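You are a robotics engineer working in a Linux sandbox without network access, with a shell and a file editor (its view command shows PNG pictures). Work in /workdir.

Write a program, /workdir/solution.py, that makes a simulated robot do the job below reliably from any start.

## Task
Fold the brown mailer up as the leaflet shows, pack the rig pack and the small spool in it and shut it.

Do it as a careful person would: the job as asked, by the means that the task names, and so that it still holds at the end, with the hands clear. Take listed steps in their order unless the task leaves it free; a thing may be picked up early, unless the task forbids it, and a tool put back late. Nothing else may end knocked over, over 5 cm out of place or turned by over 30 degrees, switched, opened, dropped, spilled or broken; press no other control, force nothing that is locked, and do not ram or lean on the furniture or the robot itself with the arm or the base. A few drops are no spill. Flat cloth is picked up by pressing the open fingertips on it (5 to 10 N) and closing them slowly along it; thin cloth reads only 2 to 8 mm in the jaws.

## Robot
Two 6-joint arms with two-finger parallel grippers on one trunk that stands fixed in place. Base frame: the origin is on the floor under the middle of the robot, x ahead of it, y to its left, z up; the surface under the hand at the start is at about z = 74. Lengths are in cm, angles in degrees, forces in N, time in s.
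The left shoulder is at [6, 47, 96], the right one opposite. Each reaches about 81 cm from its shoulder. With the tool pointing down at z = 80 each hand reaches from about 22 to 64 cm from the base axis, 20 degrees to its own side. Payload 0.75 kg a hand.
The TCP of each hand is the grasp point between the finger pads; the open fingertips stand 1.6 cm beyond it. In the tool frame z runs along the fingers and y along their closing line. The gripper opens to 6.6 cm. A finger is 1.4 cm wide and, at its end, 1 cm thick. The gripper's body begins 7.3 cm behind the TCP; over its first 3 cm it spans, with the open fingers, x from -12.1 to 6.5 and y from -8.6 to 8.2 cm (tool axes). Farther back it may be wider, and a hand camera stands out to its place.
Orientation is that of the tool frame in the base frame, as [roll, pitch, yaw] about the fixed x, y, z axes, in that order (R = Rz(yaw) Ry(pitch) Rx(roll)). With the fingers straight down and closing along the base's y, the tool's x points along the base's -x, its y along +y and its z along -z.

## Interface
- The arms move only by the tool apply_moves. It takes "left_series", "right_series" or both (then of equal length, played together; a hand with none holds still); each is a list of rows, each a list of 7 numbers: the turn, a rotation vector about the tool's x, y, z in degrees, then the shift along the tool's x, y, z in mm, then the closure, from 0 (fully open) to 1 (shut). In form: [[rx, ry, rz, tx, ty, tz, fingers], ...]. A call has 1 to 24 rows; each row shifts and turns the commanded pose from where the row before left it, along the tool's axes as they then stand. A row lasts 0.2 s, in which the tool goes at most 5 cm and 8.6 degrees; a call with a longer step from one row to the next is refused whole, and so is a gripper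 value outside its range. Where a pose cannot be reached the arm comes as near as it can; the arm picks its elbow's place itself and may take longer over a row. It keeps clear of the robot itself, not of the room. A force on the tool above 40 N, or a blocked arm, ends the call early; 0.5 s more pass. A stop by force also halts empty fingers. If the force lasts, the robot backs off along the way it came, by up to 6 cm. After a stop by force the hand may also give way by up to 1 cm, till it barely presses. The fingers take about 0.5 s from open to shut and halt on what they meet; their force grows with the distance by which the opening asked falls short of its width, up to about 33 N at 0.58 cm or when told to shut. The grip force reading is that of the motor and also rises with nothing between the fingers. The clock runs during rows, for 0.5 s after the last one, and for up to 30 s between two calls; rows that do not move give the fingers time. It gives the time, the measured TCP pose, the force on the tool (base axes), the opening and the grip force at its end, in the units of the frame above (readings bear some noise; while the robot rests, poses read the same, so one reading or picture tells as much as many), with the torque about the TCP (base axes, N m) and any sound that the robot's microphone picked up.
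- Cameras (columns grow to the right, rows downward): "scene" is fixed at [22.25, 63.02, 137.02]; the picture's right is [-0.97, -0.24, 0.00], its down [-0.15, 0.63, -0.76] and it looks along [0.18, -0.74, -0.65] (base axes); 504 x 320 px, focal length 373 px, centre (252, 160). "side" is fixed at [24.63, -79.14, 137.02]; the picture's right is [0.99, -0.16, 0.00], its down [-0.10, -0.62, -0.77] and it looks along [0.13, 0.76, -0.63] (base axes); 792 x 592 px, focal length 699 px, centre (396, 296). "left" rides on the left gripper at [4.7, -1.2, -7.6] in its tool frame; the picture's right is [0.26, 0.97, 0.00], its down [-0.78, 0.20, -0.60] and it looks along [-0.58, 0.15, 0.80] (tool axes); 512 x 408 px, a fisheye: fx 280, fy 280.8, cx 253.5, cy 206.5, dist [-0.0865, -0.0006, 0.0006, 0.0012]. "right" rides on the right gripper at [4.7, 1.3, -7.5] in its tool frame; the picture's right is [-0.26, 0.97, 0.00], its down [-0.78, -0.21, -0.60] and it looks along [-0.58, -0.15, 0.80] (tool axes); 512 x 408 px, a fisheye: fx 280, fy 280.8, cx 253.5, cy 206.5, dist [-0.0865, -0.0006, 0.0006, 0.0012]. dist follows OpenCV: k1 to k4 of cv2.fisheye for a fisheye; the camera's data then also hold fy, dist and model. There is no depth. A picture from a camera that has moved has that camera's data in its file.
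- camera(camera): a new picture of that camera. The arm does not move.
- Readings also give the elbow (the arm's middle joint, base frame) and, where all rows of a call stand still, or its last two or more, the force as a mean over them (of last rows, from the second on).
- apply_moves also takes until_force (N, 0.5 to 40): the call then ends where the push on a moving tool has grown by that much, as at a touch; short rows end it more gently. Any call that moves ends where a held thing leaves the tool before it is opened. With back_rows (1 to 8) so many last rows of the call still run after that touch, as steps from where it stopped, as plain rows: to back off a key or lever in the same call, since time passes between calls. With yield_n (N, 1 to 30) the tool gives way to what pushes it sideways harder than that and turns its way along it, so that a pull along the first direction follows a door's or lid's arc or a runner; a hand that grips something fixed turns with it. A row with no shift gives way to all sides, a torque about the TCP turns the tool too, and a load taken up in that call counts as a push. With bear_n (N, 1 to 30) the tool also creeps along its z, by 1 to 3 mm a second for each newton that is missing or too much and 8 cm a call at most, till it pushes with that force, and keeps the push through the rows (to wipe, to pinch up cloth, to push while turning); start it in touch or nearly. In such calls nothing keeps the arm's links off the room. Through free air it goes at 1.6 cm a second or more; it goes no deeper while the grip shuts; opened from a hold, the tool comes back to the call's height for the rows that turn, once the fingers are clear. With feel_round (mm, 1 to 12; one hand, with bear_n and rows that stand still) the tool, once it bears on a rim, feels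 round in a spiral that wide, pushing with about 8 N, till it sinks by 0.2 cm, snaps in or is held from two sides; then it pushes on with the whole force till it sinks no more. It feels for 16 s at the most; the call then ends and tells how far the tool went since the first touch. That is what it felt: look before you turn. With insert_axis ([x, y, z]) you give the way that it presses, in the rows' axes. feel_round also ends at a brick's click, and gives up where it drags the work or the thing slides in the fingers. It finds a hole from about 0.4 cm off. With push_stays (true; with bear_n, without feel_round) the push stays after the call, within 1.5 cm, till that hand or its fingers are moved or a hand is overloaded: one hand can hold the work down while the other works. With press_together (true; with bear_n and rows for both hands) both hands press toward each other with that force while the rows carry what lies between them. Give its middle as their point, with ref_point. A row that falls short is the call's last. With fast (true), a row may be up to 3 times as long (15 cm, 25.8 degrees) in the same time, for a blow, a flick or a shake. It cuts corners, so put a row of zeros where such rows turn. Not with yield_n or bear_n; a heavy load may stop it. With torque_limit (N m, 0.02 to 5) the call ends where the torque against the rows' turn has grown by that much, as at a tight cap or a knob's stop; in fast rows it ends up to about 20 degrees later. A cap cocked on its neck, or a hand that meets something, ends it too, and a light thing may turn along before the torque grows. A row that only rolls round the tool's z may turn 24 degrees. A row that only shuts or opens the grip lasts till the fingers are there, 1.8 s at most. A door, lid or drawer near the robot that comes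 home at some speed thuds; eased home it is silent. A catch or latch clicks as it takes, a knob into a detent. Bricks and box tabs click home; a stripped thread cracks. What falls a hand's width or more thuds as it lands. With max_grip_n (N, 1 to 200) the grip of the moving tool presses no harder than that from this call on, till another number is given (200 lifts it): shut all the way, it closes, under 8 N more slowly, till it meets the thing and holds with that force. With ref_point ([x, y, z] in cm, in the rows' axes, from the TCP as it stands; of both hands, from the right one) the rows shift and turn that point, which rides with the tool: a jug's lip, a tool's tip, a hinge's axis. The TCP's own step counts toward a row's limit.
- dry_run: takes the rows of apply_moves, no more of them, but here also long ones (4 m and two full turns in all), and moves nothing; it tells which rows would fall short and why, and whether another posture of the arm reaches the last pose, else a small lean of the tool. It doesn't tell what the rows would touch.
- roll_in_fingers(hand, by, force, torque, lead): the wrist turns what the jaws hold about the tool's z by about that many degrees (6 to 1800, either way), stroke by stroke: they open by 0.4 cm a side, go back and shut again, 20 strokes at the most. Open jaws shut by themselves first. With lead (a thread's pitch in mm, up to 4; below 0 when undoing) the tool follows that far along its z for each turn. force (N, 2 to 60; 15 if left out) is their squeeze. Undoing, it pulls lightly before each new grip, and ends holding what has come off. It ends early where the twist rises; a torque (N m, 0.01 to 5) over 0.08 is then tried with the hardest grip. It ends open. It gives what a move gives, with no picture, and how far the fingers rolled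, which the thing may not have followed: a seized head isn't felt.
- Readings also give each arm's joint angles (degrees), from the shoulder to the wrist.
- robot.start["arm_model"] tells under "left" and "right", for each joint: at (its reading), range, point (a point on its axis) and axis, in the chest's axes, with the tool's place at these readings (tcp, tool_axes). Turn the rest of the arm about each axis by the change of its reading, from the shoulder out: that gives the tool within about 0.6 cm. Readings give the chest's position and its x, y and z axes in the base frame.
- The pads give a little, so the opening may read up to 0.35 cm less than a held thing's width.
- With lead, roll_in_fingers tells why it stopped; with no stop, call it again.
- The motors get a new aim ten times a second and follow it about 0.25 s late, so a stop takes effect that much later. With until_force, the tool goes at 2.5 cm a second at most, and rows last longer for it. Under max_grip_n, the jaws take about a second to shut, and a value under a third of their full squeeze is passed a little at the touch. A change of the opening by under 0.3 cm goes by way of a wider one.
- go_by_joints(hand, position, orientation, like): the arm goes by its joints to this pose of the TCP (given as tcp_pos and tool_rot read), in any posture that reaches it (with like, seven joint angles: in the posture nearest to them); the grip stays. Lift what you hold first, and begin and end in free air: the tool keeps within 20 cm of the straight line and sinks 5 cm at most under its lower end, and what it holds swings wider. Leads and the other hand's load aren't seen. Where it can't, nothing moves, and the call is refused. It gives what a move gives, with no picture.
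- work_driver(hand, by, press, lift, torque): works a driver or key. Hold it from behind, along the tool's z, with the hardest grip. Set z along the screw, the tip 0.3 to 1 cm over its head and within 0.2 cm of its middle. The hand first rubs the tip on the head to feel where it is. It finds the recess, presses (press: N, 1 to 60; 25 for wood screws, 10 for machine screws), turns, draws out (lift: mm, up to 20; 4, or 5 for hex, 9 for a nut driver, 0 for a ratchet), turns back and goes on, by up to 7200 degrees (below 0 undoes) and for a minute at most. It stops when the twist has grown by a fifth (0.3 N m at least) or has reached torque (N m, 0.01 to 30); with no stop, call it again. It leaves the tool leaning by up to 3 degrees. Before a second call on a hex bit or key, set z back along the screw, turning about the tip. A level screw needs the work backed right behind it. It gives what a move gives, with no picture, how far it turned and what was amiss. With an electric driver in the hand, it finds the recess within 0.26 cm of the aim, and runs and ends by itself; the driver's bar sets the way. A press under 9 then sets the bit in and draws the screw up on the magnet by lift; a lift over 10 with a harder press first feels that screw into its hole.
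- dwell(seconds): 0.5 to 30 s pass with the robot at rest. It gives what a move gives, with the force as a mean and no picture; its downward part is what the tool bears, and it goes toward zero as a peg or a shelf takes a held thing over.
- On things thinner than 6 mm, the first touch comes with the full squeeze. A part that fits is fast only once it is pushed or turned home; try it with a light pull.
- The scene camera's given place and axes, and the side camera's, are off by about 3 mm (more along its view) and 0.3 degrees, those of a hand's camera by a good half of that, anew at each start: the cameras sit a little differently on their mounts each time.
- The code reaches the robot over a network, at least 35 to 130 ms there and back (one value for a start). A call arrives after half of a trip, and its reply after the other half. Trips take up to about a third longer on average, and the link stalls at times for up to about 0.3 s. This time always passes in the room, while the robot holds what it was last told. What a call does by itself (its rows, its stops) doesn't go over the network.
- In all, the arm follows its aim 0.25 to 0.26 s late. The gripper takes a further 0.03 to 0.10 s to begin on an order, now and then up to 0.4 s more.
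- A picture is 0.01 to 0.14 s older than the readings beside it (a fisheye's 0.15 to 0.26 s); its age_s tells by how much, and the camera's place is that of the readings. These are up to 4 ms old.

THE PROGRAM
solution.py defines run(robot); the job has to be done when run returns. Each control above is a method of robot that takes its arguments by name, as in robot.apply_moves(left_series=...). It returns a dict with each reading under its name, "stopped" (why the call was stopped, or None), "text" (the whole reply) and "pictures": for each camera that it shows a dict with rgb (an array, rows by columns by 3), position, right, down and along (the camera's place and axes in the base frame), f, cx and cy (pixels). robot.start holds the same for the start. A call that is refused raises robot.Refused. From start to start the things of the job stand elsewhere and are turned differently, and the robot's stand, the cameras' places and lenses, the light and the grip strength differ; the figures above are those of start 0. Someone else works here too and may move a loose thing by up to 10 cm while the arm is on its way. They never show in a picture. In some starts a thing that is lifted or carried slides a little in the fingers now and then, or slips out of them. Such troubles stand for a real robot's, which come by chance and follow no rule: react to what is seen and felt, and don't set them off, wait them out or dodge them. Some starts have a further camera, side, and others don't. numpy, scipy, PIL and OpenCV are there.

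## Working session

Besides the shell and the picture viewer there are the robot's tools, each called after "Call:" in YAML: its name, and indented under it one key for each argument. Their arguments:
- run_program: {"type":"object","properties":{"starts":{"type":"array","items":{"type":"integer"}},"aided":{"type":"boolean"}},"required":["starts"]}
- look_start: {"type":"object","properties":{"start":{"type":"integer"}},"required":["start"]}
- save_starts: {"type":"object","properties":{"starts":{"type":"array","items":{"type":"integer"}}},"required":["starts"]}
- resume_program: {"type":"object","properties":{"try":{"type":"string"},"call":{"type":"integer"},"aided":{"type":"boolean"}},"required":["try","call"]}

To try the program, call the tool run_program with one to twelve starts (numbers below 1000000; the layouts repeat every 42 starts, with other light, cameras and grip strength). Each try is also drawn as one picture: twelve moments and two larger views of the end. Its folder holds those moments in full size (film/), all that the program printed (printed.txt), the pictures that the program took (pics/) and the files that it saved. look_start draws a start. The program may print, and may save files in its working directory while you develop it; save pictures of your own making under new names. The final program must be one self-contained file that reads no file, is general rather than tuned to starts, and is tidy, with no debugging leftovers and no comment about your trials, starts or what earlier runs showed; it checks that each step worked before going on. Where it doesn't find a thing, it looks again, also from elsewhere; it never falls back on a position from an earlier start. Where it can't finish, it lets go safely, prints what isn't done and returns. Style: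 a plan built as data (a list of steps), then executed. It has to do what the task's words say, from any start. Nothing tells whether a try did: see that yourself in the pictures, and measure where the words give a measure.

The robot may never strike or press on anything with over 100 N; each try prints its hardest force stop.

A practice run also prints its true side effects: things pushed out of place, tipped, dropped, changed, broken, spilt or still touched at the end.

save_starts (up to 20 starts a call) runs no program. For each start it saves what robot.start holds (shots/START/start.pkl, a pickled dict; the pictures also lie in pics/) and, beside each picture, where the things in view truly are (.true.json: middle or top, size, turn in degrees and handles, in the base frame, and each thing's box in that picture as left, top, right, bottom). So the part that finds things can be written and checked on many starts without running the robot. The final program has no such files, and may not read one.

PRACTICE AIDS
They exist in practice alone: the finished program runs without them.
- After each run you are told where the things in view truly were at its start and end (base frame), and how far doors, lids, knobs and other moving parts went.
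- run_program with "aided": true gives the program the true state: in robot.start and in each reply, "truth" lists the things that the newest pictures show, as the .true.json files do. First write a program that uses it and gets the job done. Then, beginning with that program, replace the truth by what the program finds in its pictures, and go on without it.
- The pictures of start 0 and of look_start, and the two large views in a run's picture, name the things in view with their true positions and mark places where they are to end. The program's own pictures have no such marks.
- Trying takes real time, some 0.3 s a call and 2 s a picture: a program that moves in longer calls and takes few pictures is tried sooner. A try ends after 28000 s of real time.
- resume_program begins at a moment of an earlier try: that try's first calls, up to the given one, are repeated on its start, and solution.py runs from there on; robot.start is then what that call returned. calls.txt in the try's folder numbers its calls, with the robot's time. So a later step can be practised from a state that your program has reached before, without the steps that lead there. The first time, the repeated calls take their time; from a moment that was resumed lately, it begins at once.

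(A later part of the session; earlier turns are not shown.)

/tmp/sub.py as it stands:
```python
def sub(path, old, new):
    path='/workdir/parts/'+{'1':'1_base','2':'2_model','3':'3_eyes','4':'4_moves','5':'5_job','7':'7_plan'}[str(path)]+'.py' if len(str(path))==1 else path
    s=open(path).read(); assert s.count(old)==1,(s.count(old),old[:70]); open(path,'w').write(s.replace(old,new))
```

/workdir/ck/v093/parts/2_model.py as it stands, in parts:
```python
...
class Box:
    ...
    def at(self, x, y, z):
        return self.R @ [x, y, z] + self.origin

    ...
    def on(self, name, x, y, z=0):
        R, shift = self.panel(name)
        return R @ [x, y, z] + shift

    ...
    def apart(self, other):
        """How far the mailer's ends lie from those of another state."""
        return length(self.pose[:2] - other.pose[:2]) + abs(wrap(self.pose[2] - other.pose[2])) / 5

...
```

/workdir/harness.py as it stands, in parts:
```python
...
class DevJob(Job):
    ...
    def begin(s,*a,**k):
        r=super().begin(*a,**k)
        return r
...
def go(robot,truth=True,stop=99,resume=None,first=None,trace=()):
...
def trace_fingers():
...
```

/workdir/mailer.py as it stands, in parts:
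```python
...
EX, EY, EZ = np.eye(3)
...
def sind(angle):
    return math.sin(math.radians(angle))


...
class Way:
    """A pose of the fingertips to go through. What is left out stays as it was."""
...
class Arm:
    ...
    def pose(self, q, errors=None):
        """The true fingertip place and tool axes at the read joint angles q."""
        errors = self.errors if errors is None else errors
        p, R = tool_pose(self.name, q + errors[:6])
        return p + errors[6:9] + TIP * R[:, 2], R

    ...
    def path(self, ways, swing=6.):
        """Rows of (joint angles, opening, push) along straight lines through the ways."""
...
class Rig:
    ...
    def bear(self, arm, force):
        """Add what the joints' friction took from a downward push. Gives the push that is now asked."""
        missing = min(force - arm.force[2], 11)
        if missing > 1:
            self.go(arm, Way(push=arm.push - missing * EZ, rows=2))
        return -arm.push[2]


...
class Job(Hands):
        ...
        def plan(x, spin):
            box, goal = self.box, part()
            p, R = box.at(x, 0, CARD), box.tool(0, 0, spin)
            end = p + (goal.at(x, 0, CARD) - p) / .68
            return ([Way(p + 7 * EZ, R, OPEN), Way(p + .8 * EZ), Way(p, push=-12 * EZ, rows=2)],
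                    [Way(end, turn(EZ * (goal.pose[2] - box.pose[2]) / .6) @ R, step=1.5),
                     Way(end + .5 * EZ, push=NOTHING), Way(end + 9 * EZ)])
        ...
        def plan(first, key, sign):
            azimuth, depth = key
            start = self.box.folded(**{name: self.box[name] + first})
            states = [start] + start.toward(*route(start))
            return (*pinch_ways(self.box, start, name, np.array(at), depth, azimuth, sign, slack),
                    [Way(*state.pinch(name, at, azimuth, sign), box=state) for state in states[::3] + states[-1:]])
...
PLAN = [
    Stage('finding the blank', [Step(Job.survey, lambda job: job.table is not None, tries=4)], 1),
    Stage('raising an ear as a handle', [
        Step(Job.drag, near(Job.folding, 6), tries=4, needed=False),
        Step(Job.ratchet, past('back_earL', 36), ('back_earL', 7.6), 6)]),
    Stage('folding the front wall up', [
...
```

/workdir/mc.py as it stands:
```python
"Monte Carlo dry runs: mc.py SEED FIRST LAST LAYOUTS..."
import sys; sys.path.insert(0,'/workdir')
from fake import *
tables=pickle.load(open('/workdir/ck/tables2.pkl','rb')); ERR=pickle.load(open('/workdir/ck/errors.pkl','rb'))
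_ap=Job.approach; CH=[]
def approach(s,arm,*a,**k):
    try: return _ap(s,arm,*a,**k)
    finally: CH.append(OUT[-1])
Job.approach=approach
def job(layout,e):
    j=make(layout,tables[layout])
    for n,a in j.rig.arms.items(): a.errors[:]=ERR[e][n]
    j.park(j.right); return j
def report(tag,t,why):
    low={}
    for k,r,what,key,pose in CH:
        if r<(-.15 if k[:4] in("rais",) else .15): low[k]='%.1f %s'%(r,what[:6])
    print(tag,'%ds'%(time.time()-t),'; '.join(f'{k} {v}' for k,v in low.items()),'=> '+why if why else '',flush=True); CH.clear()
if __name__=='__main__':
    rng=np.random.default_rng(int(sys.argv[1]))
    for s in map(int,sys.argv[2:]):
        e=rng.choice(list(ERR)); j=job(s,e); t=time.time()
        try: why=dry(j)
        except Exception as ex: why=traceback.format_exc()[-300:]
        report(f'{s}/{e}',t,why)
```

```bash
cd /workdir; for s in 101 98; do sed -n '3,$p' runs/095_start$s/log.txt | cut -c1-150; done; ls runs/095_start101/ck*
```

```text
    scene 1 [-0.   0.1  0.2 -0.1  0.1 -0.2] rms [0.01, 0.01, 0.03, 0.05, 0.08, 0.04]
    right 7 [-0.9 -0.1 -0.   2.1  2.1 -1.6  0.6 -0.6 -0.2  0.   0.1 -0.1] rms [0.12, 0.06, 0.03, 0.16, 0.34, 0.08]
    left 7 [ 0.6 -0.4 -0.1  0.2 -1.7  1.6 -0.5  0.1 -0.1  0.   0.  -0. ] rms [0.02, 0.04, 0.04, 0.16, 0.11, 0.05]
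    side 0 [0. 0. 0. 0. 0. 0.] rms 
    3,180 
    @32 29.7,12.9,-91   
      35 p [3.08, 0.24, 0.66] d [0.08, 0.24, 0.36] t-0.1 push12 F0,0,1 w6.60/6.60 a0 [29.7, 13.1]
      36 p [2.94, 0.2, 0.45] d [-0.06, 0.2, 0.15] t0.1 push22 F1,1,10 w6.60/6.60 a0 [29.7, 13.1]
    stop 37 row 6 (left hand): 40 N 
      37 p [-0.37, 3.77, 0.44] d [0.0, 0.0, 0.0] t-0.2 push0 F0,0,5 w6.55/6.60 a0 [32.1, 15.4]
      38 p [-0.04, 3.89, 1.42] d [0.33, 0.12, 0.38] t-0.7 push0 F0,0,-1 w6.60/6.60 a0 [32.1, 15.4]
      39 p [-0.22, 3.67, 7.72] d [0.16, -0.1, 0.28] t-0.5 push0 F0,0,-2 w6.60/6.60 a0 [32.1, 15.4]
    @40 32.1,15.2,-91   
      45 p [2.9, -0.25, 6.67] d [-0.1, -0.25, -0.63] t0.7 push0 F0,-1,0 w6.60/6.60 a0 [32.1, 15.4]
    3,180 
      49 p [2.81, -0.15, 0.47] d [-0.19, -0.15, 0.17] t0.4 push12 F-4,-3,14 w6.55/6.60 a0 [32.1, 15.3]
    stop 50 row 8 (left hand): 40 N 
      50 p [-1.3, 4.84, 0.43] d [0.0, 0.0, 0.0] t-0.2 push0 F-3,0,6 w6.55/6.60 a0 [35.4, 17.9]
      51 p [-1.04, 4.87, 1.46] d [0.26, 0.03, 0.43] t-0.4 push0 F-1,0,-3 w6.56/6.60 a0 [35.4, 17.9]
      52 p [-1.15, 4.75, 7.64] d [0.17, -0.1, 0.21] t-0.5 push0 F0,0,-1 w6.56/6.60 a0 [35.4, 17.9]
    @53 35.4,17.7,-89 iL=4 wL=4  <tR-6>
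tilt -2.5
      58 p [-11.09, 7.47, 2.03] d [-0.1, -0.13, -0.1] t-2.7 push0 F0,0,1 w6.56/6.39 a0 [35.4, 17.9]
    180,0 
    @59  feR=3 tR=-6 iL=-0 iR=3 wL=0  <feL+6>
      62 p [-11.25, 7.4, 0.34] d [-0.24, -0.2, 0.17] t-2.2 push19 F-2,-4,23 w6.56/6.37 a0 [35.4, 17.8]
      63 p [-11.02, 7.41, 0.32] d [-0.61, -0.19, 0.13] t-2.2 push19 F-4,-2,22 w5.81/4.07 a0 [35.4, 18.0]
      64 p [-9.56, 7.4, 2.26] d [0.07, -0.2, -0.34] t40.2 push19 F-2,0,14 w3.97/4.07 a0 [35.4, 18.1]
      65 p [-11.21, 7.4, 5.73] d [-0.08, -0.2, -0.57] t0.6 push0 F0,0,-2 w6.60/6.60 a0 [35.6, 17.4]
    @66    <feL+8>
tilt -1.7
    180,0 
    @70    <feL+8>
      73 p [-11.22, 7.31, 0.37] d [-0.18, -0.29, 0.16] t-1.6 push19 F-2,-3,20 w6.54/6.31 a0 [35.6, 17.4]
      74 p [-10.65, 7.3, 0.36] d [-0.2, -0.3, 0.14] t-1.8 push19 F-2,-4,18 w5.42/4.01 a0 [35.6, 17.5]
      75 p [-9.33, 7.28, 2.17] d [0.21, -0.32, -0.3] t39.7 push19 F-1,-2,16 w3.83/4.01 a6 [35.6, 17.5]
      76 p [-11.2, 7.34, 5.68] d [-0.01, -0.26, -0.62] t0.5 push0 F0,0,-2 w6.60/6.60 a6 [35.8, 16.9]
    @77 35.8,16.7,-89 beL=6  <feL+9>
tilt -3.5
    180,0 
    @81    <feL+9>
      84 p [-10.92, 7.43, 0.4] d [-0.01, -0.17, 0.15] t-3.3 push19 F0,-3,22 w6.60/6.50 a6 [35.8, 16.9]
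      85 p [-11.26, 7.46, 0.35] d [-0.94, -0.14, 0.13] t-2.5 push19 F-11,-8,25 w5.83/4.20 a5 [35.8, 17.0]
      86 p [-9.9, 7.48, 2.39] d [-0.43, -0.12, -0.22] t41.0 push19 F-7,-3,19 w4.50/4.20 a5 [35.9, 17.1]
      87 p [-11.14, 7.41, 5.52] d [-0.17, -0.19, -0.78] t0.6 push0 F0,-1,-1 w6.58/6.60 a5 [36.0, 16.2]
    @88 36.0,16.0,-89   <feL+9>
    scene 1 [-0.1  0.   0.3 -0.2 -0.1 -0. ] rms [0.0, 0.0, 0.0, 0.0, 0.07, 0.02]
    right 7 [ 0.4 -0.5 -0.4  0.1  0.8 -0.5  0.4 -0.7 -0.3 -0.   0.1  0.1] rms [0.04, 0.06, 0.1, 0.11, 0.19, 0.13]
    left 7 [ 0.7 -0.4 -0.1 -2.1  1.3  2.1  0.3 -0.5 -0.3 -0.   0.   0.2] rms [0.04, 0.04, 0.03, 0.17, 0.1, 0.11]
    side 1 [-0.1  0.4  0.1 -0.  -0.  -0.1] rms [0.02, 0.05, 0.04, 0.04, 0.01, 0.02]
    3,180 
    @34 32.5,13.7,-66   
      37 p [3.15, 0.2, 0.57] d [0.15, 0.2, 0.27] t-0.2 push12 F1,0,1 w6.57/6.60 a0 [32.6, 14.0]
      38 p [3.08, 0.16, 0.33] d [0.08, 0.16, 0.03] t-0.0 push22 F1,0,10 w6.57/6.60 a-0 [32.6, 14.0]
      39 p [-2.62, 5.33, 9.67] d [0.24, 0.06, 0.37] t-0.3 push0 F0,0,-2 w6.57/6.60 a0 [34.7, 18.4]
    @40 34.6,18.1,-74   
tilt -2.5
    180,0 
      47 p [-11.15, 7.54, 0.2] d [-0.05, -0.06, 0.03] t-2.5 push19 F0,0,9 w6.19/6.20 a0 [34.7, 18.4]
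      48 p [-11.15, 7.54, 0.18] d [-0.05, -0.06, 0.01] t-2.5 push27 F0,1,17 w6.19/6.20 a0 [34.7, 18.4]
      49 p [-10.9, 7.52, 0.18] d [-0.41, -0.08, -0.02] t-2.4 push27 F-2,1,15 w5.18/3.90 a0 [34.7, 18.6]
      50 p [-9.83, 7.6, 2.32] d [-0.27, 0.0, -0.07] t40.5 push27 F-10,-4,22 w4.55/3.90 a53 [34.7, 18.6]
      51 p [-11.23, 7.74, 6.38] d [0.07, 0.14, 0.08] t-0.4 push0 F0,0,-2 w6.61/6.60 a23 [35.1, 17.7]
    @52 35.0,17.4,-75 beL=23  
runs/095_start101/ck_030.pkl
runs/095_start101/ck_055.pkl
```

```bash
cd /workdir && cat > /tmp/e.py <<'E'
from sub import sub
sub(5,'''    return ([at(tilt - .5, span, 0, span, 1.5 + size * sind(box[name])), at(tilt - .5, span, 0, span, .6),
             at(tilt, span, press, span, rows=3)], [at(tilt, tight, press, gap, rows=2)],
''','''    return ([at(tilt - .5, span, 0, span, 1.5 + size * sind(box[name])), at(tilt - .5, span, 0, span, .6),
             at(tilt, span, press, span, rows=3)], [at(tilt, tight, press, gap, rows=2)],
            [at(tilt, tight, press - 17, tight, rows=2), at(tilt, tight, press - 17, tight, rows=2), at(tilt, tight, press, tight, rows=3)],
''')
sub(5,'''        key, (down, _, _, _) = self.begin(arm, plan, product((0, 180), (0, 15) if name != 'front' else (0,)), [name])
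        self.go(arm, *down)
        press = self.rig.bear(arm, 18)
        self.go(arm, *plan(*key, press)[1], squeeze=force)
        before, (_, _, lift, leave) = self.box, plan(*key, press, arm.width)
''','''        key, (down, *_) = self.begin(arm, plan, product((0, 180), (0, 15) if name != 'front' else (0,)), [name])
        self.go(arm, *down)
        press = self.rig.bear(arm, 18)
        _, squeeze, ease, *_ = plan(*key, press)
        self.go(arm, *squeeze, squeeze=force)
        edge, inward = (((along, -10.95), self.box.R[:, 1]) if name == 'front' else ((-13.3, along), self.box.R[:, 0]))
        if (self.box.on(name, *edge) - arm.pose(arm.q)[0]) @ inward - arm.width / 2 > .35 and angle < 12:
            self.go(arm, *ease, squeeze=force + 7)      # friction has held the outer finger short of the edge
            self.go(arm, *squeeze, squeeze=force)
        before, (*_, lift, leave) = self.box, plan(*key, press, arm.width)
''')
sub(5,"Way(p, push=-12 * EZ, rows=2)],","Way(p, push=-9 * EZ, rows=2)],")
sub(5,"self.rig.bear(self.left, 12)","self.rig.bear(self.left, 7)")
sub(5,"(.8 if self.box.apart(before) > .7 else -.6)","(.8 if self.box.apart(before) > (.7 if name == 'front' else 1.2) else -.6)")
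E
PYTHONPATH=tools:$PYTHONPATH python /tmp/e.py && ./build.sh; grep -n "def apart" -A3 parts/2_model.py; grep -h -B1 -A4 "^ratchet back_earL" runs/09[0-3]*/log.txt | grep -c "^ratchet"; for r in runs/09[0-3]*; do echo -n "$(grep -c '^ratchet back' $r/log.txt)/$(grep -c '^ratchet front' $r/log.txt) "; done; cat > solution.py <<'E'
import sys; sys.path.insert(0,'/workdir')
from harness import *
def run(robot):
    trace_fingers(); PLAN[1].rounds=1; PLAN[2].rounds=1; PLAN[1].steps[1].tries=4
    go(robot,truth=False,stop=3,resume='/workdir/runs/095_start101/ck_055.pkl',first=1)
E
OMP_NUM_THREADS=1 python mc.py 1 5
```

```text
118:    def apart(self, other):
119-        """How far the mailer's ends lie from those of another state."""
120-        return length(self.pose[:2] - other.pose[:2]) + abs(wrap(self.pose[2] - other.pose[2])) / 5
121-
154
2/3 2/24 2/4 3/3 4/4 2/3 2/3 2/3 2/3 2/4 2/3 2/4 4/3 3/3 2/3 2/3 2/3 2/3 18/0 2/4 2/3 2/3 2/5 2/6 2/4 2/3 7/5 2/3 3/3 2/3 2/3 2/3 3/4 2/4 2/3 2/3 2/4 18/0 2/3 2/3 3/3 2/3 2/3 2/4 2/3 2/3 2/3 2/3 5/68 23s  
```

Call:
resume_program:
  try: "095_start101"
  call: 55
  aided: true

```text
start 101: the program crashed; ended at 169 s after 0 calls; force stops 2, the hardest at 40 N; side effects: none; picture: runs/096_start101/film.png
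truly, at the start (base frame, cm): brown mailer middle [29.7, 13.1, 74.1], turned -91.0 degrees; rig pack middle [51.2, -19.0, 75.7], turned -77.0 degrees; brown mailer inside top [30.1, 13.1, 74.3], turned -91.0 degrees; small spool middle [42.1, -21.0, 75.7], turned -77.0 degrees; brown mailer right inner wall middle [29.2, -5.0, 74.1], turned to -0.0 degrees (shut 90.0, open 0.0); brown mailer right wall top middle [29.3, -1.9, 74.1], turned to -0.0 degrees (shut 90.0, open 0.0); brown mailer left back ear middle [37.9, 23.7, 74.1], turned to 0.0 degrees (shut 90.0, open 0.0); brown mailer back wall middle [37.8, 12.9, 74.1], turned to -0.0 degrees (shut 90.0, open 0.0); brown mailer right outer wall middle [29.4, 1.4, 74.1], turned to -0.0 degrees (shut 90.0, open 0.0); order board middle [46.8, -20.0, 74.4], turned -77.0 degrees; brown mailer right back ear middle [37.3, 2.2, 74.1], turned to 0.0 degrees (shut 90.0, open 0.0); brown mailer left outer wall middle [30.0, 24.9, 74.1], turned to -0.0 degrees (shut 90.0, open 0.0); brown mailer left lid wing middle [45.9, 22.5, 74.1], turned to 0.0 degrees (shut 90.0, open 0.0); brown mailer lid middle [45.6, 12.7, 74.1], turned to -0.0 degrees (shut 90.0, open 0.0); brown mailer left wall top middle [30.1, 28.1, 74.1], turned to -0.0 degrees (shut 90.0, open 0.0); brown mailer left inner wall middle [30.1, 31.2, 74.1], turned to -0.0 degrees (shut 90.0, open 0.0)
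truly, at the end (base frame, cm): brown mailer middle [32.3, 15.0, 74.2], turned -90.0 degrees; rig pack middle [51.2, -19.0, 75.7], turned -77.0 degrees; brown mailer inside top [32.7, 15.0, 74.3], turned -90.0 degrees; small spool middle [42.1, -21.0, 75.7], turned -77.0 degrees; brown mailer back wall middle [40.3, 15.0, 74.2], turned to 0.0 degrees (shut 90.0, open 0.0); brown mailer front wall middle [24.3, 15.0, 74.2], turned to 0.2 degrees (shut 90.0, open 0.0); brown mailer right outer wall middle [32.3, 3.2, 74.2], turned to 0.0 degrees (shut 90.0, open 0.0); brown mailer right back ear middle [40.2, 4.3, 74.2], turned to 0.1 degrees (shut 90.0, open 0.0); brown mailer right front ear middle [24.4, 4.2, 74.2], turned to 0.0 degrees (shut 90.0, open 0.0); brown mailer left outer wall middle [32.2, 26.7, 74.2], turned to 0.2 degrees (shut 90.0, open 0.0); brown mailer right wall top middle [32.3, 0.0, 74.2], turned to -0.0 degrees (shut 90.0, open 0.0); brown mailer left back ear middle [40.1, 25.8, 74.2], turned to 0.1 degrees (shut 90.0, open 0.0); brown mailer lid middle [48.2, 15.1, 74.2], turned to -0.0 degrees (shut 90.0, open 0.0); brown mailer left front ear middle [24.3, 25.7, 74.2], turned to 0.0 degrees (shut 90.0, open 0.0); brown mailer left wall top middle [32.2, 30.0, 74.2], turned to -0.0 degrees (shut 90.0, open 0.0); brown mailer right inner wall middle [32.4, -3.1, 74.2], turned to -0.0 degrees (shut 90.0, open 0.0)
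truly, parts that move: brown mailer right inner wall turns from 90 (shut) to 0 (open) degrees: -0 at the start, -0 to -0 on the way, -0 at the end; brown mailer right wall top turns from 90 (shut) to 0 (open) degrees: -0 at the start, -0 to -0 on the way, -0 at the end; brown mailer left back ear turns from 90 (shut) to 0 (open) degrees: 0 at the start, 0 to 0.1 on the way, 0.1 at the end; brown mailer back wall turns from 90 (shut) to 0 (open) degrees: -0 at the start, -0 to 0.1 on the way, 0 at the end; brown mailer right outer wall turns from 90 (shut) to 0 (open) degrees: -0 at the start, -0 to 0.1 on the way, 0 at the end; brown mailer right back ear turns from 90 (shut) to 0 (open) degrees: 0 at the start, 0 to 0.1 on the way, 0.1 at the end; brown mailer left outer wall turns from 90 (shut) to 0 (open) degrees: -0 at the start, -0 to 0.3 on the way, 0.2 at the end; brown mailer left lid wing turns from 90 (shut) to 0 (open) degrees: 0 at the start, 0 to 0 on the way, 0 at the end
Traceback (most recent call last):
  File "solution.py", line 5, in run
    go(robot,truth=False,stop=3,resume='/workdir/runs/095_start101/ck_055.pkl',first=1)
    ~~^^^^^^^^^^^^^^^^^^^^^^^^^^^^^^^^^^^^^^^^^^^^^^^^^^^^^^^^^^^^^^^^^^^^^^^^^^^^^^^^^
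  File "/workdir/harness.py", line 107, in go
    job=pickle.load(open(resume,'rb')); job.rig.robot=Proxy(robot,int(resume[-7:-4])); first=job.stage if first is None else first
AttributeError: 'Rig' object has no attribute 'rgo'. Did you mean: 'go'?
```

```bash
cd /workdir; cat runs/096_*/log.txt | cut -c1-130
```

```text
cat: 'runs/096_*/log.txt': No such file or directory
```

```bash
cd /workdir && ls && cat solution.py | head -20 && wc -l mailer.py && cat build.sh && grep -n "rgo" harness.py parts/*.py | head
```

```text
__pycache__
build.sh
ck
fake.py
harness.py
last.sh
mailer.py
mc.py
mc5.py
old
old2
parts
pics
rec.py
runs
scan.py
shots
solution.py
start0
tools
view
import sys; sys.path.insert(0,'/workdir')
from harness import *
def run(robot):
    trace_fingers(); PLAN[1].rounds=1; PLAN[2].rounds=1; PLAN[1].steps[1].tries=4
    go(robot,truth=False,stop=3,resume='/workdir/runs/095_start101/ck_055.pkl',first=1)
2247 mailer.py
#!/bin/bash
cd /workdir; cat parts/[0-9]_*.py > mailer.py
harness.py:130:def rgo(s,arm,*ways,**how):
harness.py:138:if Rig.__name__=='Rig': Rig.go=rgo
```

```bash
cd /workdir && cat harness.py && cat parts/7_plan.py
```

```text
"development only: runs mailer.py with logging, checkpoints and (optionally) the truth in place of vision"
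import sys,os,time,pickle,copy,traceback
sys.path.insert(0,'/workdir')
import mailer
from mailer import *
np.set_printoptions(precision=1,suppress=True,linewidth=200)
NAMES={'front wall':'front','back wall':'back','lid':'lid','tuck flap':'tuck'}
for w,s in(('left','L'),('right','R')):
    NAMES.update({f'{w} front ear':'front_ear'+s,f'{w} back ear':'back_ear'+s,f'{w} lid wing':'wing'+s,f'{w} outer wall':'outer'+s,f'{w} wall top':'top'+s,f'{w} inner wall':'inner'+s})
short=lambda n:n.replace('front_ear','fe').replace('back_ear','be').replace('outer','o').replace('inner','i').replace('top','t').replace('wing','w')
def log(*a):
    with open('log.txt','a') as f: print(*a,file=f)
class Proxy:
    def __init__(s,robot,calls=0):
        s.robot,s.start,s.Refused,s.calls,s.truth,s.time,s.pics=robot,robot.start,robot.Refused,calls,{},0,[]; s.note(robot.start); s.wait=0; s.peak=0
    def note(s,r):
        for t in r.get('truth') or []: s.truth[t['name']]=dict(t,call=s.calls)
        s.time=r.get('time',s.time)
    shown={}; nth=0
    def trace(s,r,kw):
        h='left' if 'left_series' in kw else 'right'; b=s.job.box; A={NAMES[t['name'][13:]]:t['now'] for t in r.get('truth') or [] if 'now' in t and t['name'][13:] in NAMES}
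        new={k:v for k,v in A.items() if abs(v-s.shown.get(k,0))>2}; s.shown={**s.shown,**new}
        log('    ~%s w%.2f/%.0f'%(h[0],r[h+'_grip_width'],r[h+'_finger_force']),'F%d,%d,%d'%tuple(np.array(r[h+'_ft_force'])@b.R),' '.join(f'{short(k)}={v:.0f}' for k,v in new.items()))
    def fine(s,r):
        j=s.job; b=j.box; a=copy.copy(j.left); a.read(r); p,R=a.pose(a.q); T={t['name'][6:]:t for t in r.get('truth') or [] if t['name'].startswith('brown')}
        f=lambda x:'%.1f,%.1f'%tuple(((np.array(x)-b.origin)@b.R)[1:]); g=lambda n,k='centre':T.get('mailer'+n,{}).get(k)
        ac=R[:,1]*np.sign(R[:,1]@b.R[:,1])*a.width/2; c=lambda n:f(j.offset+g(n,'pivot')) if g(n) else '-'; n=lambda n:'%.0f'%g(n,'now') if g(n) else '-'
        log('    =%d'%s.calls,'%s %s'%(g('','yaw'),g('','tilt')),'lid',n(' lid'),c(' lid'),'tuck',n(' tuck flap'),c(' tuck flap'),'wR',n(' right lid wing'),'| front',f(p-ac),'rear',f(p+ac),'w%.2f/%.0f'%(a.width,r['left_finger_force']),'F%d,%d'%tuple((a.force@b.R)[1:]),'R%.2f/%.0f'%(r['right_grip_width'],r['right_finger_force']))
    def __getattr__(s,name):
        def call(**kw):
            t=time.time(); s.calls+=1
            try: r=getattr(s.robot,name)(**kw)
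            except s.Refused as e: log('    refused',name,str(e)[:110]); raise
            s.wait+=time.time()-t; s.note(r)
            if name=='camera': s.pics.append((s.calls,kw['camera'])); s.nth+=1
            if r.get('stopped'): log('    stop',s.calls,re.sub('the held thing |; the commanded.*|stopped in |the force on the tool passed its limit at |\\(the readings.*','',str(r['stopped']))[:70])
            if TRACE and name=='apply_moves' and (lambda h:r[h+'_grip_width']>.5 and r[h+'_finger_force']>2 or r[h+'_ft_force'][2]>7)('left' if 'left_series' in kw else 'right') and s.job.key.split()[0] in TRACE: s.trace(r,kw)
            if mailer.ROWS<24 and name in('apply_moves','go_by_joints'): s.fine(r)
            for m in re.findall('heard[^\n]*',r['text']): log('    ',m[7:30])
            return r
        return call
class DevJob(Job):
    use_truth=True; offset=NOTHING; last=NOTHING; shown={}; key=''
    def true_box(s,base,since):
        T={k:t for k,t in s.rig.robot.truth.items() if t['call']>=since}
        if 'brown mailer' not in T: return None,{}
        m=T['brown mailer']; A={NAMES[k[13:]]:t['now'] for k,t in T.items() if 'now' in t and k[13:] in NAMES}
        s.tilt=m['tilt']
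        return Box(s.offset+[*m['centre'][:2],m['yaw']],{**base.angles,**{k:v for k,v in A.items() if abs(v)>1.5 or base[k]}}),A
    def choose(s,arm,*a,**k):
        r=s.chosen=super().choose(arm,*a,**k); return r
    def approach(s,*a,**k):
        try: return super().approach(*a,**k)
        finally: r=s.chosen; sys._getframe(1).f_code.co_name=='present' or log('   ',','.join('%.3g'%v for v in np.hstack(r[2])) if r[2] else '','' if r[0]>.7 else '%.1f %s'%(r[0],r[1][4:10]))
    def begin(s,*a,**k):
        r=super().begin(*a,**k)
        return r
    def observe(s,states,doubt,odds):
        rb=s.rig.robot; since=rb.calls+1; rb.pics=[]; t0=time.process_time()
        state=dict(states=[(b.pose,b.angles) for b in states],doubt=doubt,arms=copy.deepcopy(s.rig.arms),grips=[g.name for g in s.grips.values()],step=s.key,
                   cameras={n:(c.errors.copy(),c.table,c.table_share) for n,c in s.eyes.cameras.items()})
        try: seen=super().observe(states,doubt,odds); err=None
        except Stuck as e: seen,err=None,e
        true,A=s.true_box(states[0],since)
        pickle.dump(dict(state,pics=rb.pics,nth=rb.nth,true=true and (true.pose,true.angles),known=A),open('look_%03d.pkl'%since,'wb'))
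        ref=true or seen
        if ref:
            new={k:v for k,v in ref.angles.items() if abs(v-s.shown.get(k,0))>2.5}; s.shown={**s.shown,**new}
            off='' if not true else 'LOST' if seen is None else (str(seen.pose-true.pose) if seen.apart(true)>.5 else '')+' '.join(f'{short(k)}{seen[k]-v:+.0f}' for k,v in A.items() if abs(seen[k]-v)>5)
            moved=abs(ref.pose-s.last)@[1,1,.3]>.9; s.last=ref.pose if moved else s.last
            if new or off or moved: log('    @%d'%since,'%.1f,%.1f,%.0f'%tuple(ref.pose) if moved else '',' '.join(f'{short(k)}={v:.0f}' for k,v in new.items()),('TILT%d'%s.tilt if true and s.tilt else ''),'<'+off+'>' if off else '')
        if s.use_truth=='rescue' and true:
            if seen is None or seen.apart(true)>1.5 or max(abs(seen[k]-v) for k,v in A.items() if k[:3] not in('top','inn'))>16: log('    RESCUE'); return true
        elif s.use_truth and true: return true
        if err: raise err
        return seen
    def spot(s,item):
        rb=s.rig.robot; rb.pics=[]; since=rb.calls+1; seen=super().spot(item); t=rb.truth.get(item.name); fresh=t and t['call']>=since
        place=np.array([*t['centre'],t['yaw']]) if fresh else None
        if fresh and seen is not None:
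            e=seen-place; e[3]=0 if item.round else wrap(2*e[3])/2
        log('    item',rb.pics[-1][1],'' if seen is None else seen,'NONE' if seen is None else '<%s>'%e if fresh else '', 'TILT%d'%t['tilt'] if fresh and t.get('tilt') else '', 'inbox '+str((place[:3]-s.box.origin)@s.box.R) if fresh and s.box.contains(place[:3]) else '')
        pickle.dump(dict(arms=copy.deepcopy(s.rig.arms),pics=rb.pics,nth=rb.nth,truth=rb.truth,box=(s.box.pose,s.box.angles),item=item.name,cameras={n:(c.errors.copy(),c.table,c.table_share) for n,c in s.eyes.cameras.items()}),open('item_%03d.pkl'%rb.calls,'wb'))
        return place if s.use_truth and fresh and seen is None else seen
    def off_middle(s,item):
        r=super().off_middle(item); t=s.rig.robot.truth.get(item.name); p,R=s.right.pose(s.right.q)
        log('    inhand',r@s.box.R,'true',(s.offset+t['centre']-p-held_middle(R))@s.box.R if t else ''); return r
    def save(s,name):
        rb=s.rig.robot; s.rig.robot=None; shots=s.eyes.shots; s.eyes.shots=[]; 
        try: pickle.dump(s,open(name,'wb'))
        finally: s.rig.robot=rb; s.eyes.shots=shots
def wrap_steps():
    for i,stage in enumerate(PLAN):
        for step in stage.steps:
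            def act(job,*args,inner=step.act,i=i):
                rb=job.rig.robot; job.key=inner.__name__+''.join(' '+str(getattr(a,'name',a)) for a in args[:1]); job.stage=i
                log(f'{job.key} c{rb.calls}')
                if job.key in FINE: mailer.ROWS=FINE[job.key]
                try: inner(job,*args)
                except Stuck as e: log('    STUCK','' if str(e).startswith('stopped') else e); raise
                finally: mailer.ROWS=24
            step.act=act
FINE={}; T0=time.time(); TRACE=[]; mailer.print=lambda *a:None
def go(robot,truth=True,stop=99,resume=None,first=None,trace=()):
    wrap_steps()
    if resume:
        job=pickle.load(open(resume,'rb')); job.rig.robot=Proxy(robot,int(resume[-7:-4])); first=job.stage if first is None else first
    else: job=DevJob(Proxy(robot)); first=0
    job.use_truth=truth; rb=job.rig.robot; rb.job=job; TRACE.extend(trace)
    try:
        for i,stage in list(enumerate(PLAN))[first:stop]:
            if not complete(job,stage): log('FAILED',stage.name); print('FAILED',stage.name); break
        else: log('ALL DONE')
        log(f'end call {rb.calls} t={rb.time:.0f} real={time.time()-T0:.0f}/{rb.wait:.0f}')
        if stop==99:
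            for arm in(job.left,job.right): job.park(arm)
    except Exception: log(traceback.format_exc()); print('CRASH')
    return job
def survey_report(job):
    m=job.rig.robot.truth.get('brown mailer')
    if m: job.offset=(job.box.pose-[*m['centre'][:2],m['yaw']])*[1,1,0]; log('    blank off',job.offset)
    for n,c in job.eyes.cameras.items():
        res=[v.reckoned(c.errors).offset_to(seen.carried(job.box.R,job.box.origin)) for v,seen,_ in job.eyes.shots if v.camera is c]
        log('   ',n,len(res),c.errors,'rms',np.sqrt(np.mean(np.square(res),0)).round(2).tolist() if res else '')
    t=job.table; img=np.dstack([t.to_leaflet==0,t.to_edge>0,t.to_board==0]).astype(np.uint8)*200
    for pose,col in((job.box.pose,(255,255,255)),(job.folding(),(0,0,0))):
        for p in job.box.moved(pose).rim(): i,k=np.rint((p[:2]-t.CORNER)/t.CELL).astype(int); img[np.clip(i,0,159),np.clip(k,0,219)]=col
    cv2.imwrite('table.png',img[::-1,::-1])
_sw=mailer.straddle_ways; _go=Rig.go
def rgo(s,arm,*ways,**how):
    rb=s.robot; k=getattr(getattr(rb,'job',None),'key','')
    r=_go(s,arm,*ways,**how)
    if k[:4] in('ratc','drag') and 'ratchet' in TRACE2:
        t=rb.truth.get('brown mailer front wall' if 'front' in k else 'brown mailer left back ear',{}); m=rb.truth['brown mailer']['centre']
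        log('    [%s%d %s w%.2f/%.2f a%.0f x%.1f]'%('t%.1f '%rb.job.tilts['front'] if 'front' in k and len(ways)==3 else '',-arm.push[2],'%d,%d'%tuple((arm.force@rb.job.box.R)[1:]),arm.width,arm.gap,t.get('now',-1),m[0]))
    return r
TRACE2=[]
if Rig.__name__=='Rig': Rig.go=rgo
_survey=Job.survey
def survey(job): _survey(job); survey_report(job)
PLAN[0].steps[0].act=survey
def trace_fingers():
    inner=Rig.play
    def play(s,paths,*a,**how):
        try: inner(s,paths,*a,**how)
        finally:
            rb=s.robot; job=rb.job; arm=list(paths)[0]
            if job.key[:4] in('ratc','drag') and not how.get('free'):
                p,R=arm.pose(arm.q); w=arm.pose(arm.want)[0]; b=job.box; m=rb.truth['brown mailer']['centre']; c=R[:,1]*np.sign(R[:,1]@b.R[:,int('front' in job.key)])
                t=rb.truth.get('brown mailer front wall' if 'front' in job.key else 'brown mailer left back ear',{})
                log('      %d p'%rb.calls,np.round((p-b.origin)@b.R,2).tolist(),'d',np.round((p-w)@b.R,2).tolist(),'t%.1f'%-np.degrees(np.arcsin(c[2])),'push%d'%-arm.push[2],'F%d,%d,%d'%tuple(arm.force@b.R),'w%.2f/%.2f'%(arm.width,arm.gap),'a%.0f'%t.get('now',-1),m[:2])
    Rig.play=play
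# ---------------------------------------------------------------- the plan

@dataclass
class Step:
    """What to do, how to tell that it is done, and how often to try."""
    act: callable
    done: callable
    args: tuple = ()
    tries: int = 2
    needed: bool = True


@dataclass
class Stage:
    """Steps that are begun again from the first when one of them fails. The last one is the stage's aim."""
    name: str
    steps: list
    rounds: int = 3


def past(name, angle):
    return lambda job: (job.box[name] - angle) * np.sign(angle) >= 0


def either(*tests):
    return lambda job: any(test(job) for test in tests)


def holding(*names):
    return lambda job: any(map(job.holds, names))


def touching_at(*names):
    return lambda job: any(grip.name in names for grip in job.grips.values())


def near(station, within):
    return lambda job: job.box.apart(job.box.moved(station(job))) < within


def folded_in(ear):
    """The ear stands well in, a little less so after some tries, or the side flap already lies over it."""
    return Step(Job.fold_ear, either(lambda job: job.box[ear] > 84 - 5 * max(job.attempt, 1), past('outer' + ear[-1], 30)),
                (ear,), 3)


def front_is_up(job):
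    """High enough to be pushed over. Each stroke slides the blank away, which leaves the hand room to get in lower."""
    return job.box['front'] > (21 if not near(Job.folding, 4)(job) else 32 if job.round else 27)


def has_corner(job):
    return touching_at('corner')(job) and job.box['tuck'] > 72


def made_fast(side):
    return [Step(Job.latch_again, lambda job: side in job.latched, (side,), 1, False),
            Step(Job.seat, lambda job: side in job.seated, (side,))]


TUCKED = past('lid', 62)
PLAN = [
    Stage('finding the blank', [Step(Job.survey, lambda job: job.table is not None, tries=4)], 1),
    Stage('raising an ear as a handle', [
        Step(Job.drag, near(Job.folding, 6), tries=4, needed=False),
        Step(Job.ratchet, past('back_earL', 36), ('back_earL', 7.6), 6)]),
    Stage('folding the front wall up', [
        Step(Job.carry, near(Job.folding, 3)),
        Step(Job.ratchet, past('front', 11), ('front', 3), 4),
        Step(Job.ratchet, front_is_up, ('front', 3), 3, False),
        Step(Job.crease_front, past('front', 78), tries=1)], 6),
    Stage('folding the back wall up', [
        Step(Job.carry, near(Job.folding, 3)),
        Step(Job.raise_back, past('back', 55))]),
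    Stage('closing the left side', [
        Step(Job.raise_back, either(near(Job.boxing, 6), past('back_earL', 30)), tries=1, needed=False),
        Step(Job.hold_back, holding('back')),
        Step(Job.recline, past('lid', -38)),
        *map(folded_in, ('back_earL', 'front_earL', 'back_earL')),
        Step(Job.right_front, past('front', 84)),
        Step(Job.close_left, past('outerL', 82), tries=1),
        *made_fast('L')]),
    Stage('closing the right side', [
        Step(Job.tip_up, either(holding('wall'), past('outerR', 82))),
        *map(folded_in, ('back_earR', 'front_earR', 'back_earR')),
        Step(Job.close_right, past('outerR', 82), tries=1),
        *made_fast('R')]),
    *[Stage('packing the ' + item.name, [Step(Job.pack, lambda job, name=item.name: name in job.packed, (item,))], 4)
      for item in (PACK, SPOOL)],
    Stage('folding the wings and the tuck flap in and shutting the lid', [
        Step(Job.hold_lid, either(past('wingL', 40), holding('lid', 'wing'))),
        Step(Job.hold_down, either(touching_at('lid', 'strip', 'wing'), TUCKED)),
        Step(Job.clasp_lid, either(holding('wing'), TUCKED), tries=1),
        Step(Job.fold_wing, either(past('wingL', 84), TUCKED), tries=3),
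        Step(Job.curl_tuck, either(has_corner, TUCKED), tries=1),
        Step(Job.prop, either(touching_at('prop'), TUCKED), tries=1, needed=False),
        Step(Job.tuck_in, TUCKED, tries=1),
        Step(Job.press_lid, lambda job: job.presses and job.box['lid'] > max(90 - 5 * job.presses, 78))], 5),
]


def recover(job, why):
    print(f'Trying again: {why}.')
    for arm in sorted((job.left, job.right), key=lambda arm: arm in job.grips):
        try:
            job.back_off(arm)
        except (Stuck, job.rig.robot.Refused):
            job.grips.pop(arm, None)
    try:
        job.find_again()
    except (Stuck, job.rig.robot.Refused) as why:
        print(f'Still {why}.')


def take(job, step):
    """Try a step till it is done."""
    for job.attempt in range(step.tries):
        if step.done(job):
            break
        held = bool(job.grips)
        try:
            step.act(job, *step.args)
        except (Stuck, job.rig.robot.Refused) as why:
            recover(job, why)
            if held:
                return False
    return step.done(job) or not step.needed


def complete(job, stage):
    for job.round in range(stage.rounds):
        if stage.steps[-1].done(job) or all(take(job, step) for step in stage.steps):
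            return True
    return False


def run(robot):
    job = Job(robot)
    for index, stage in enumerate(PLAN):
        if not complete(job, stage):
            print('Not done: ' + ', '.join(later.name for later in PLAN[index:]) + '.')
            break
    for arm in sorted((job.left, job.right), key=lambda arm: arm in job.grips):
        for _ in range(2):
            try:
                job.park(arm)
            except (Stuck, robot.Refused) as why:
                recover(job, why)
```

```bash
cd /workdir && grep -n "def \|^class " parts/5_job.py | head -120 && sed -n '/def curl_tuck/,/def prop/p' parts/5_job.py && grep -n "time" parts/1_base.py | head
```

```text
7:def straddle_ways(box, name, along, spin, lean, top, tilt, press=19, width=None):
16:    def at(angle, apart, force, gap, up=0, rows=1):
33:def pinch_ways(box, first, name, at, depth, azimuth, sign, slack):
45:def push_ways(box, name, point, top, rest, axes, shun=()):
47:    def at(angle, off=0):
56:def front_ways(box, along, under, spin, aside, top, rest):
58:    def at(angle, off=0):
70:def recline_ways(box, azimuth, spin, top):
72:    def at(angle, off=0):
81:def astride(box, side, along, spin, lean, thickness=1., height=1.):
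86:def side_angles(side, outer=0, top=0, inner=0):
90:def side_outcomes(side):
97:def side_ways(side, along, spin, lean, raised, level, under, depths=(1.7, 2.3, 2.6)):
113:    def at(t, box):
130:def draw_out_ways(box, side, along, spin):
137:def held_middle(R):
142:def lies_too_far(item, place):
148:def hook_ways(item, place, tilt, spin):
160:def pack_ways(box, item, place, slot, gate, grasp, spin, lean):
181:def clasp(box, name, point, R, slack=OPEN, off=0):
190:def on_wing(box, side, slope, sign, angle, *more):
196:def wing_ways(box, side, slope, sign, top):
206:def on_corner(box, spin, lean, lid, tuck, tilt=-23, slack=OPEN, sink=0, off=0):
212:def curl_ways(box, lean, spin):
220:def shut_ways(box, lean, spin):
225:    def pressing(slope, tilt, gap, push):
236:def prop_ways(box, along, azimuth, tilt, spin):
257:class Job(Hands):
258:    def __init__(self, robot):
264:    def overview(self, x=35, y=8):
269:    def find_again(self):
276:    def survey(self):
304:    def sighting(self, arm, place, azimuth, tilt, spin):
315:    def folding(self):
322:    def boxing(self):
325:    def drag(self):
329:        def part():
333:        def plan(x, spin):
347:    def ratchet(self, name, along):
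371:    def pinch(self, arm, name, at, keys, route, firsts=(0,), slack=.9, but=(), push=None):
374:        def plan(first, key, sign):
391:    def carry(self):
395:        def route(box):
405:    def push(self, arm, name, plan, keys, seconds, rest, but=(), **also):
416:    def crease_front(self):
419:        def plan(place, tilt, spin):
433:    def raise_back(self):
438:        def route(box):
456:    def hold_back(self):
462:    def recline(self):
474:    def fold_ear(self, name):
477:        def plan(lean, spin):
478:            def axes(angle):
490:    def right_front(self):
494:    def close_left(self):
506:    def close_right(self):
530:    def latch(self, arm, side, along, spin, lean):
546:    def latch_again(self, side):
551:    def seat(self, side):
557:        def plan(*key):
573:    def over_wall(self, arm, side, *states):
575:        def plan(*key):
586:    def tipped(self):
592:    def tip_up(self):
599:    def spot(self, item):
605:    def find_item(self, item):
614:    def pack(self, item):
623:    def draw_nearer(self, item, place):
630:    def fetch(self, item, place):
657:    def grasp(self, item, place, R):
676:    def off_middle(self, item):
683:    def hold_lid(self):
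694:    def hold_down(self):
696:        def plan(tilt, spin):
705:    def clasp_lid(self):
707:        def plan(*key):
726:    def shutting(self, lid):
732:    def set_lid(self, state):
737:    def fold_wing(self):
742:    def curl_tuck(self):
755:    def prop(self):
764:    def tuck_in(self):
775:    def press_lid(self):
776:        def plan(spin):
    def curl_tuck(self):
        """The left hand folds the tuck flap and takes the lid over by its corner."""
        plan = lambda *key: (curl_ways(self.box, *key), *shut_ways(self.box, *key))
        move = self.left, plan, ranked((12, 9, 15, 6), (90,), cost=.05), ['tuck', 'lid', 'wingR']
        self.set_lid(self.suited(*move, self.shutting(LEAN)))
        key, (curl, _, _) = self.begin(*move)
        self.maybe(tuck=(0, 66))
        self.go(self.left, *curl, sliding=True)
        self.grips[self.left] = Grip('corner', None, OPEN, 6, dict(tuck=60), key=key)
        self.box = self.box.folded(tuck=108)
        self.let_go(self.right)
        self.look()

    def prop(self):
```

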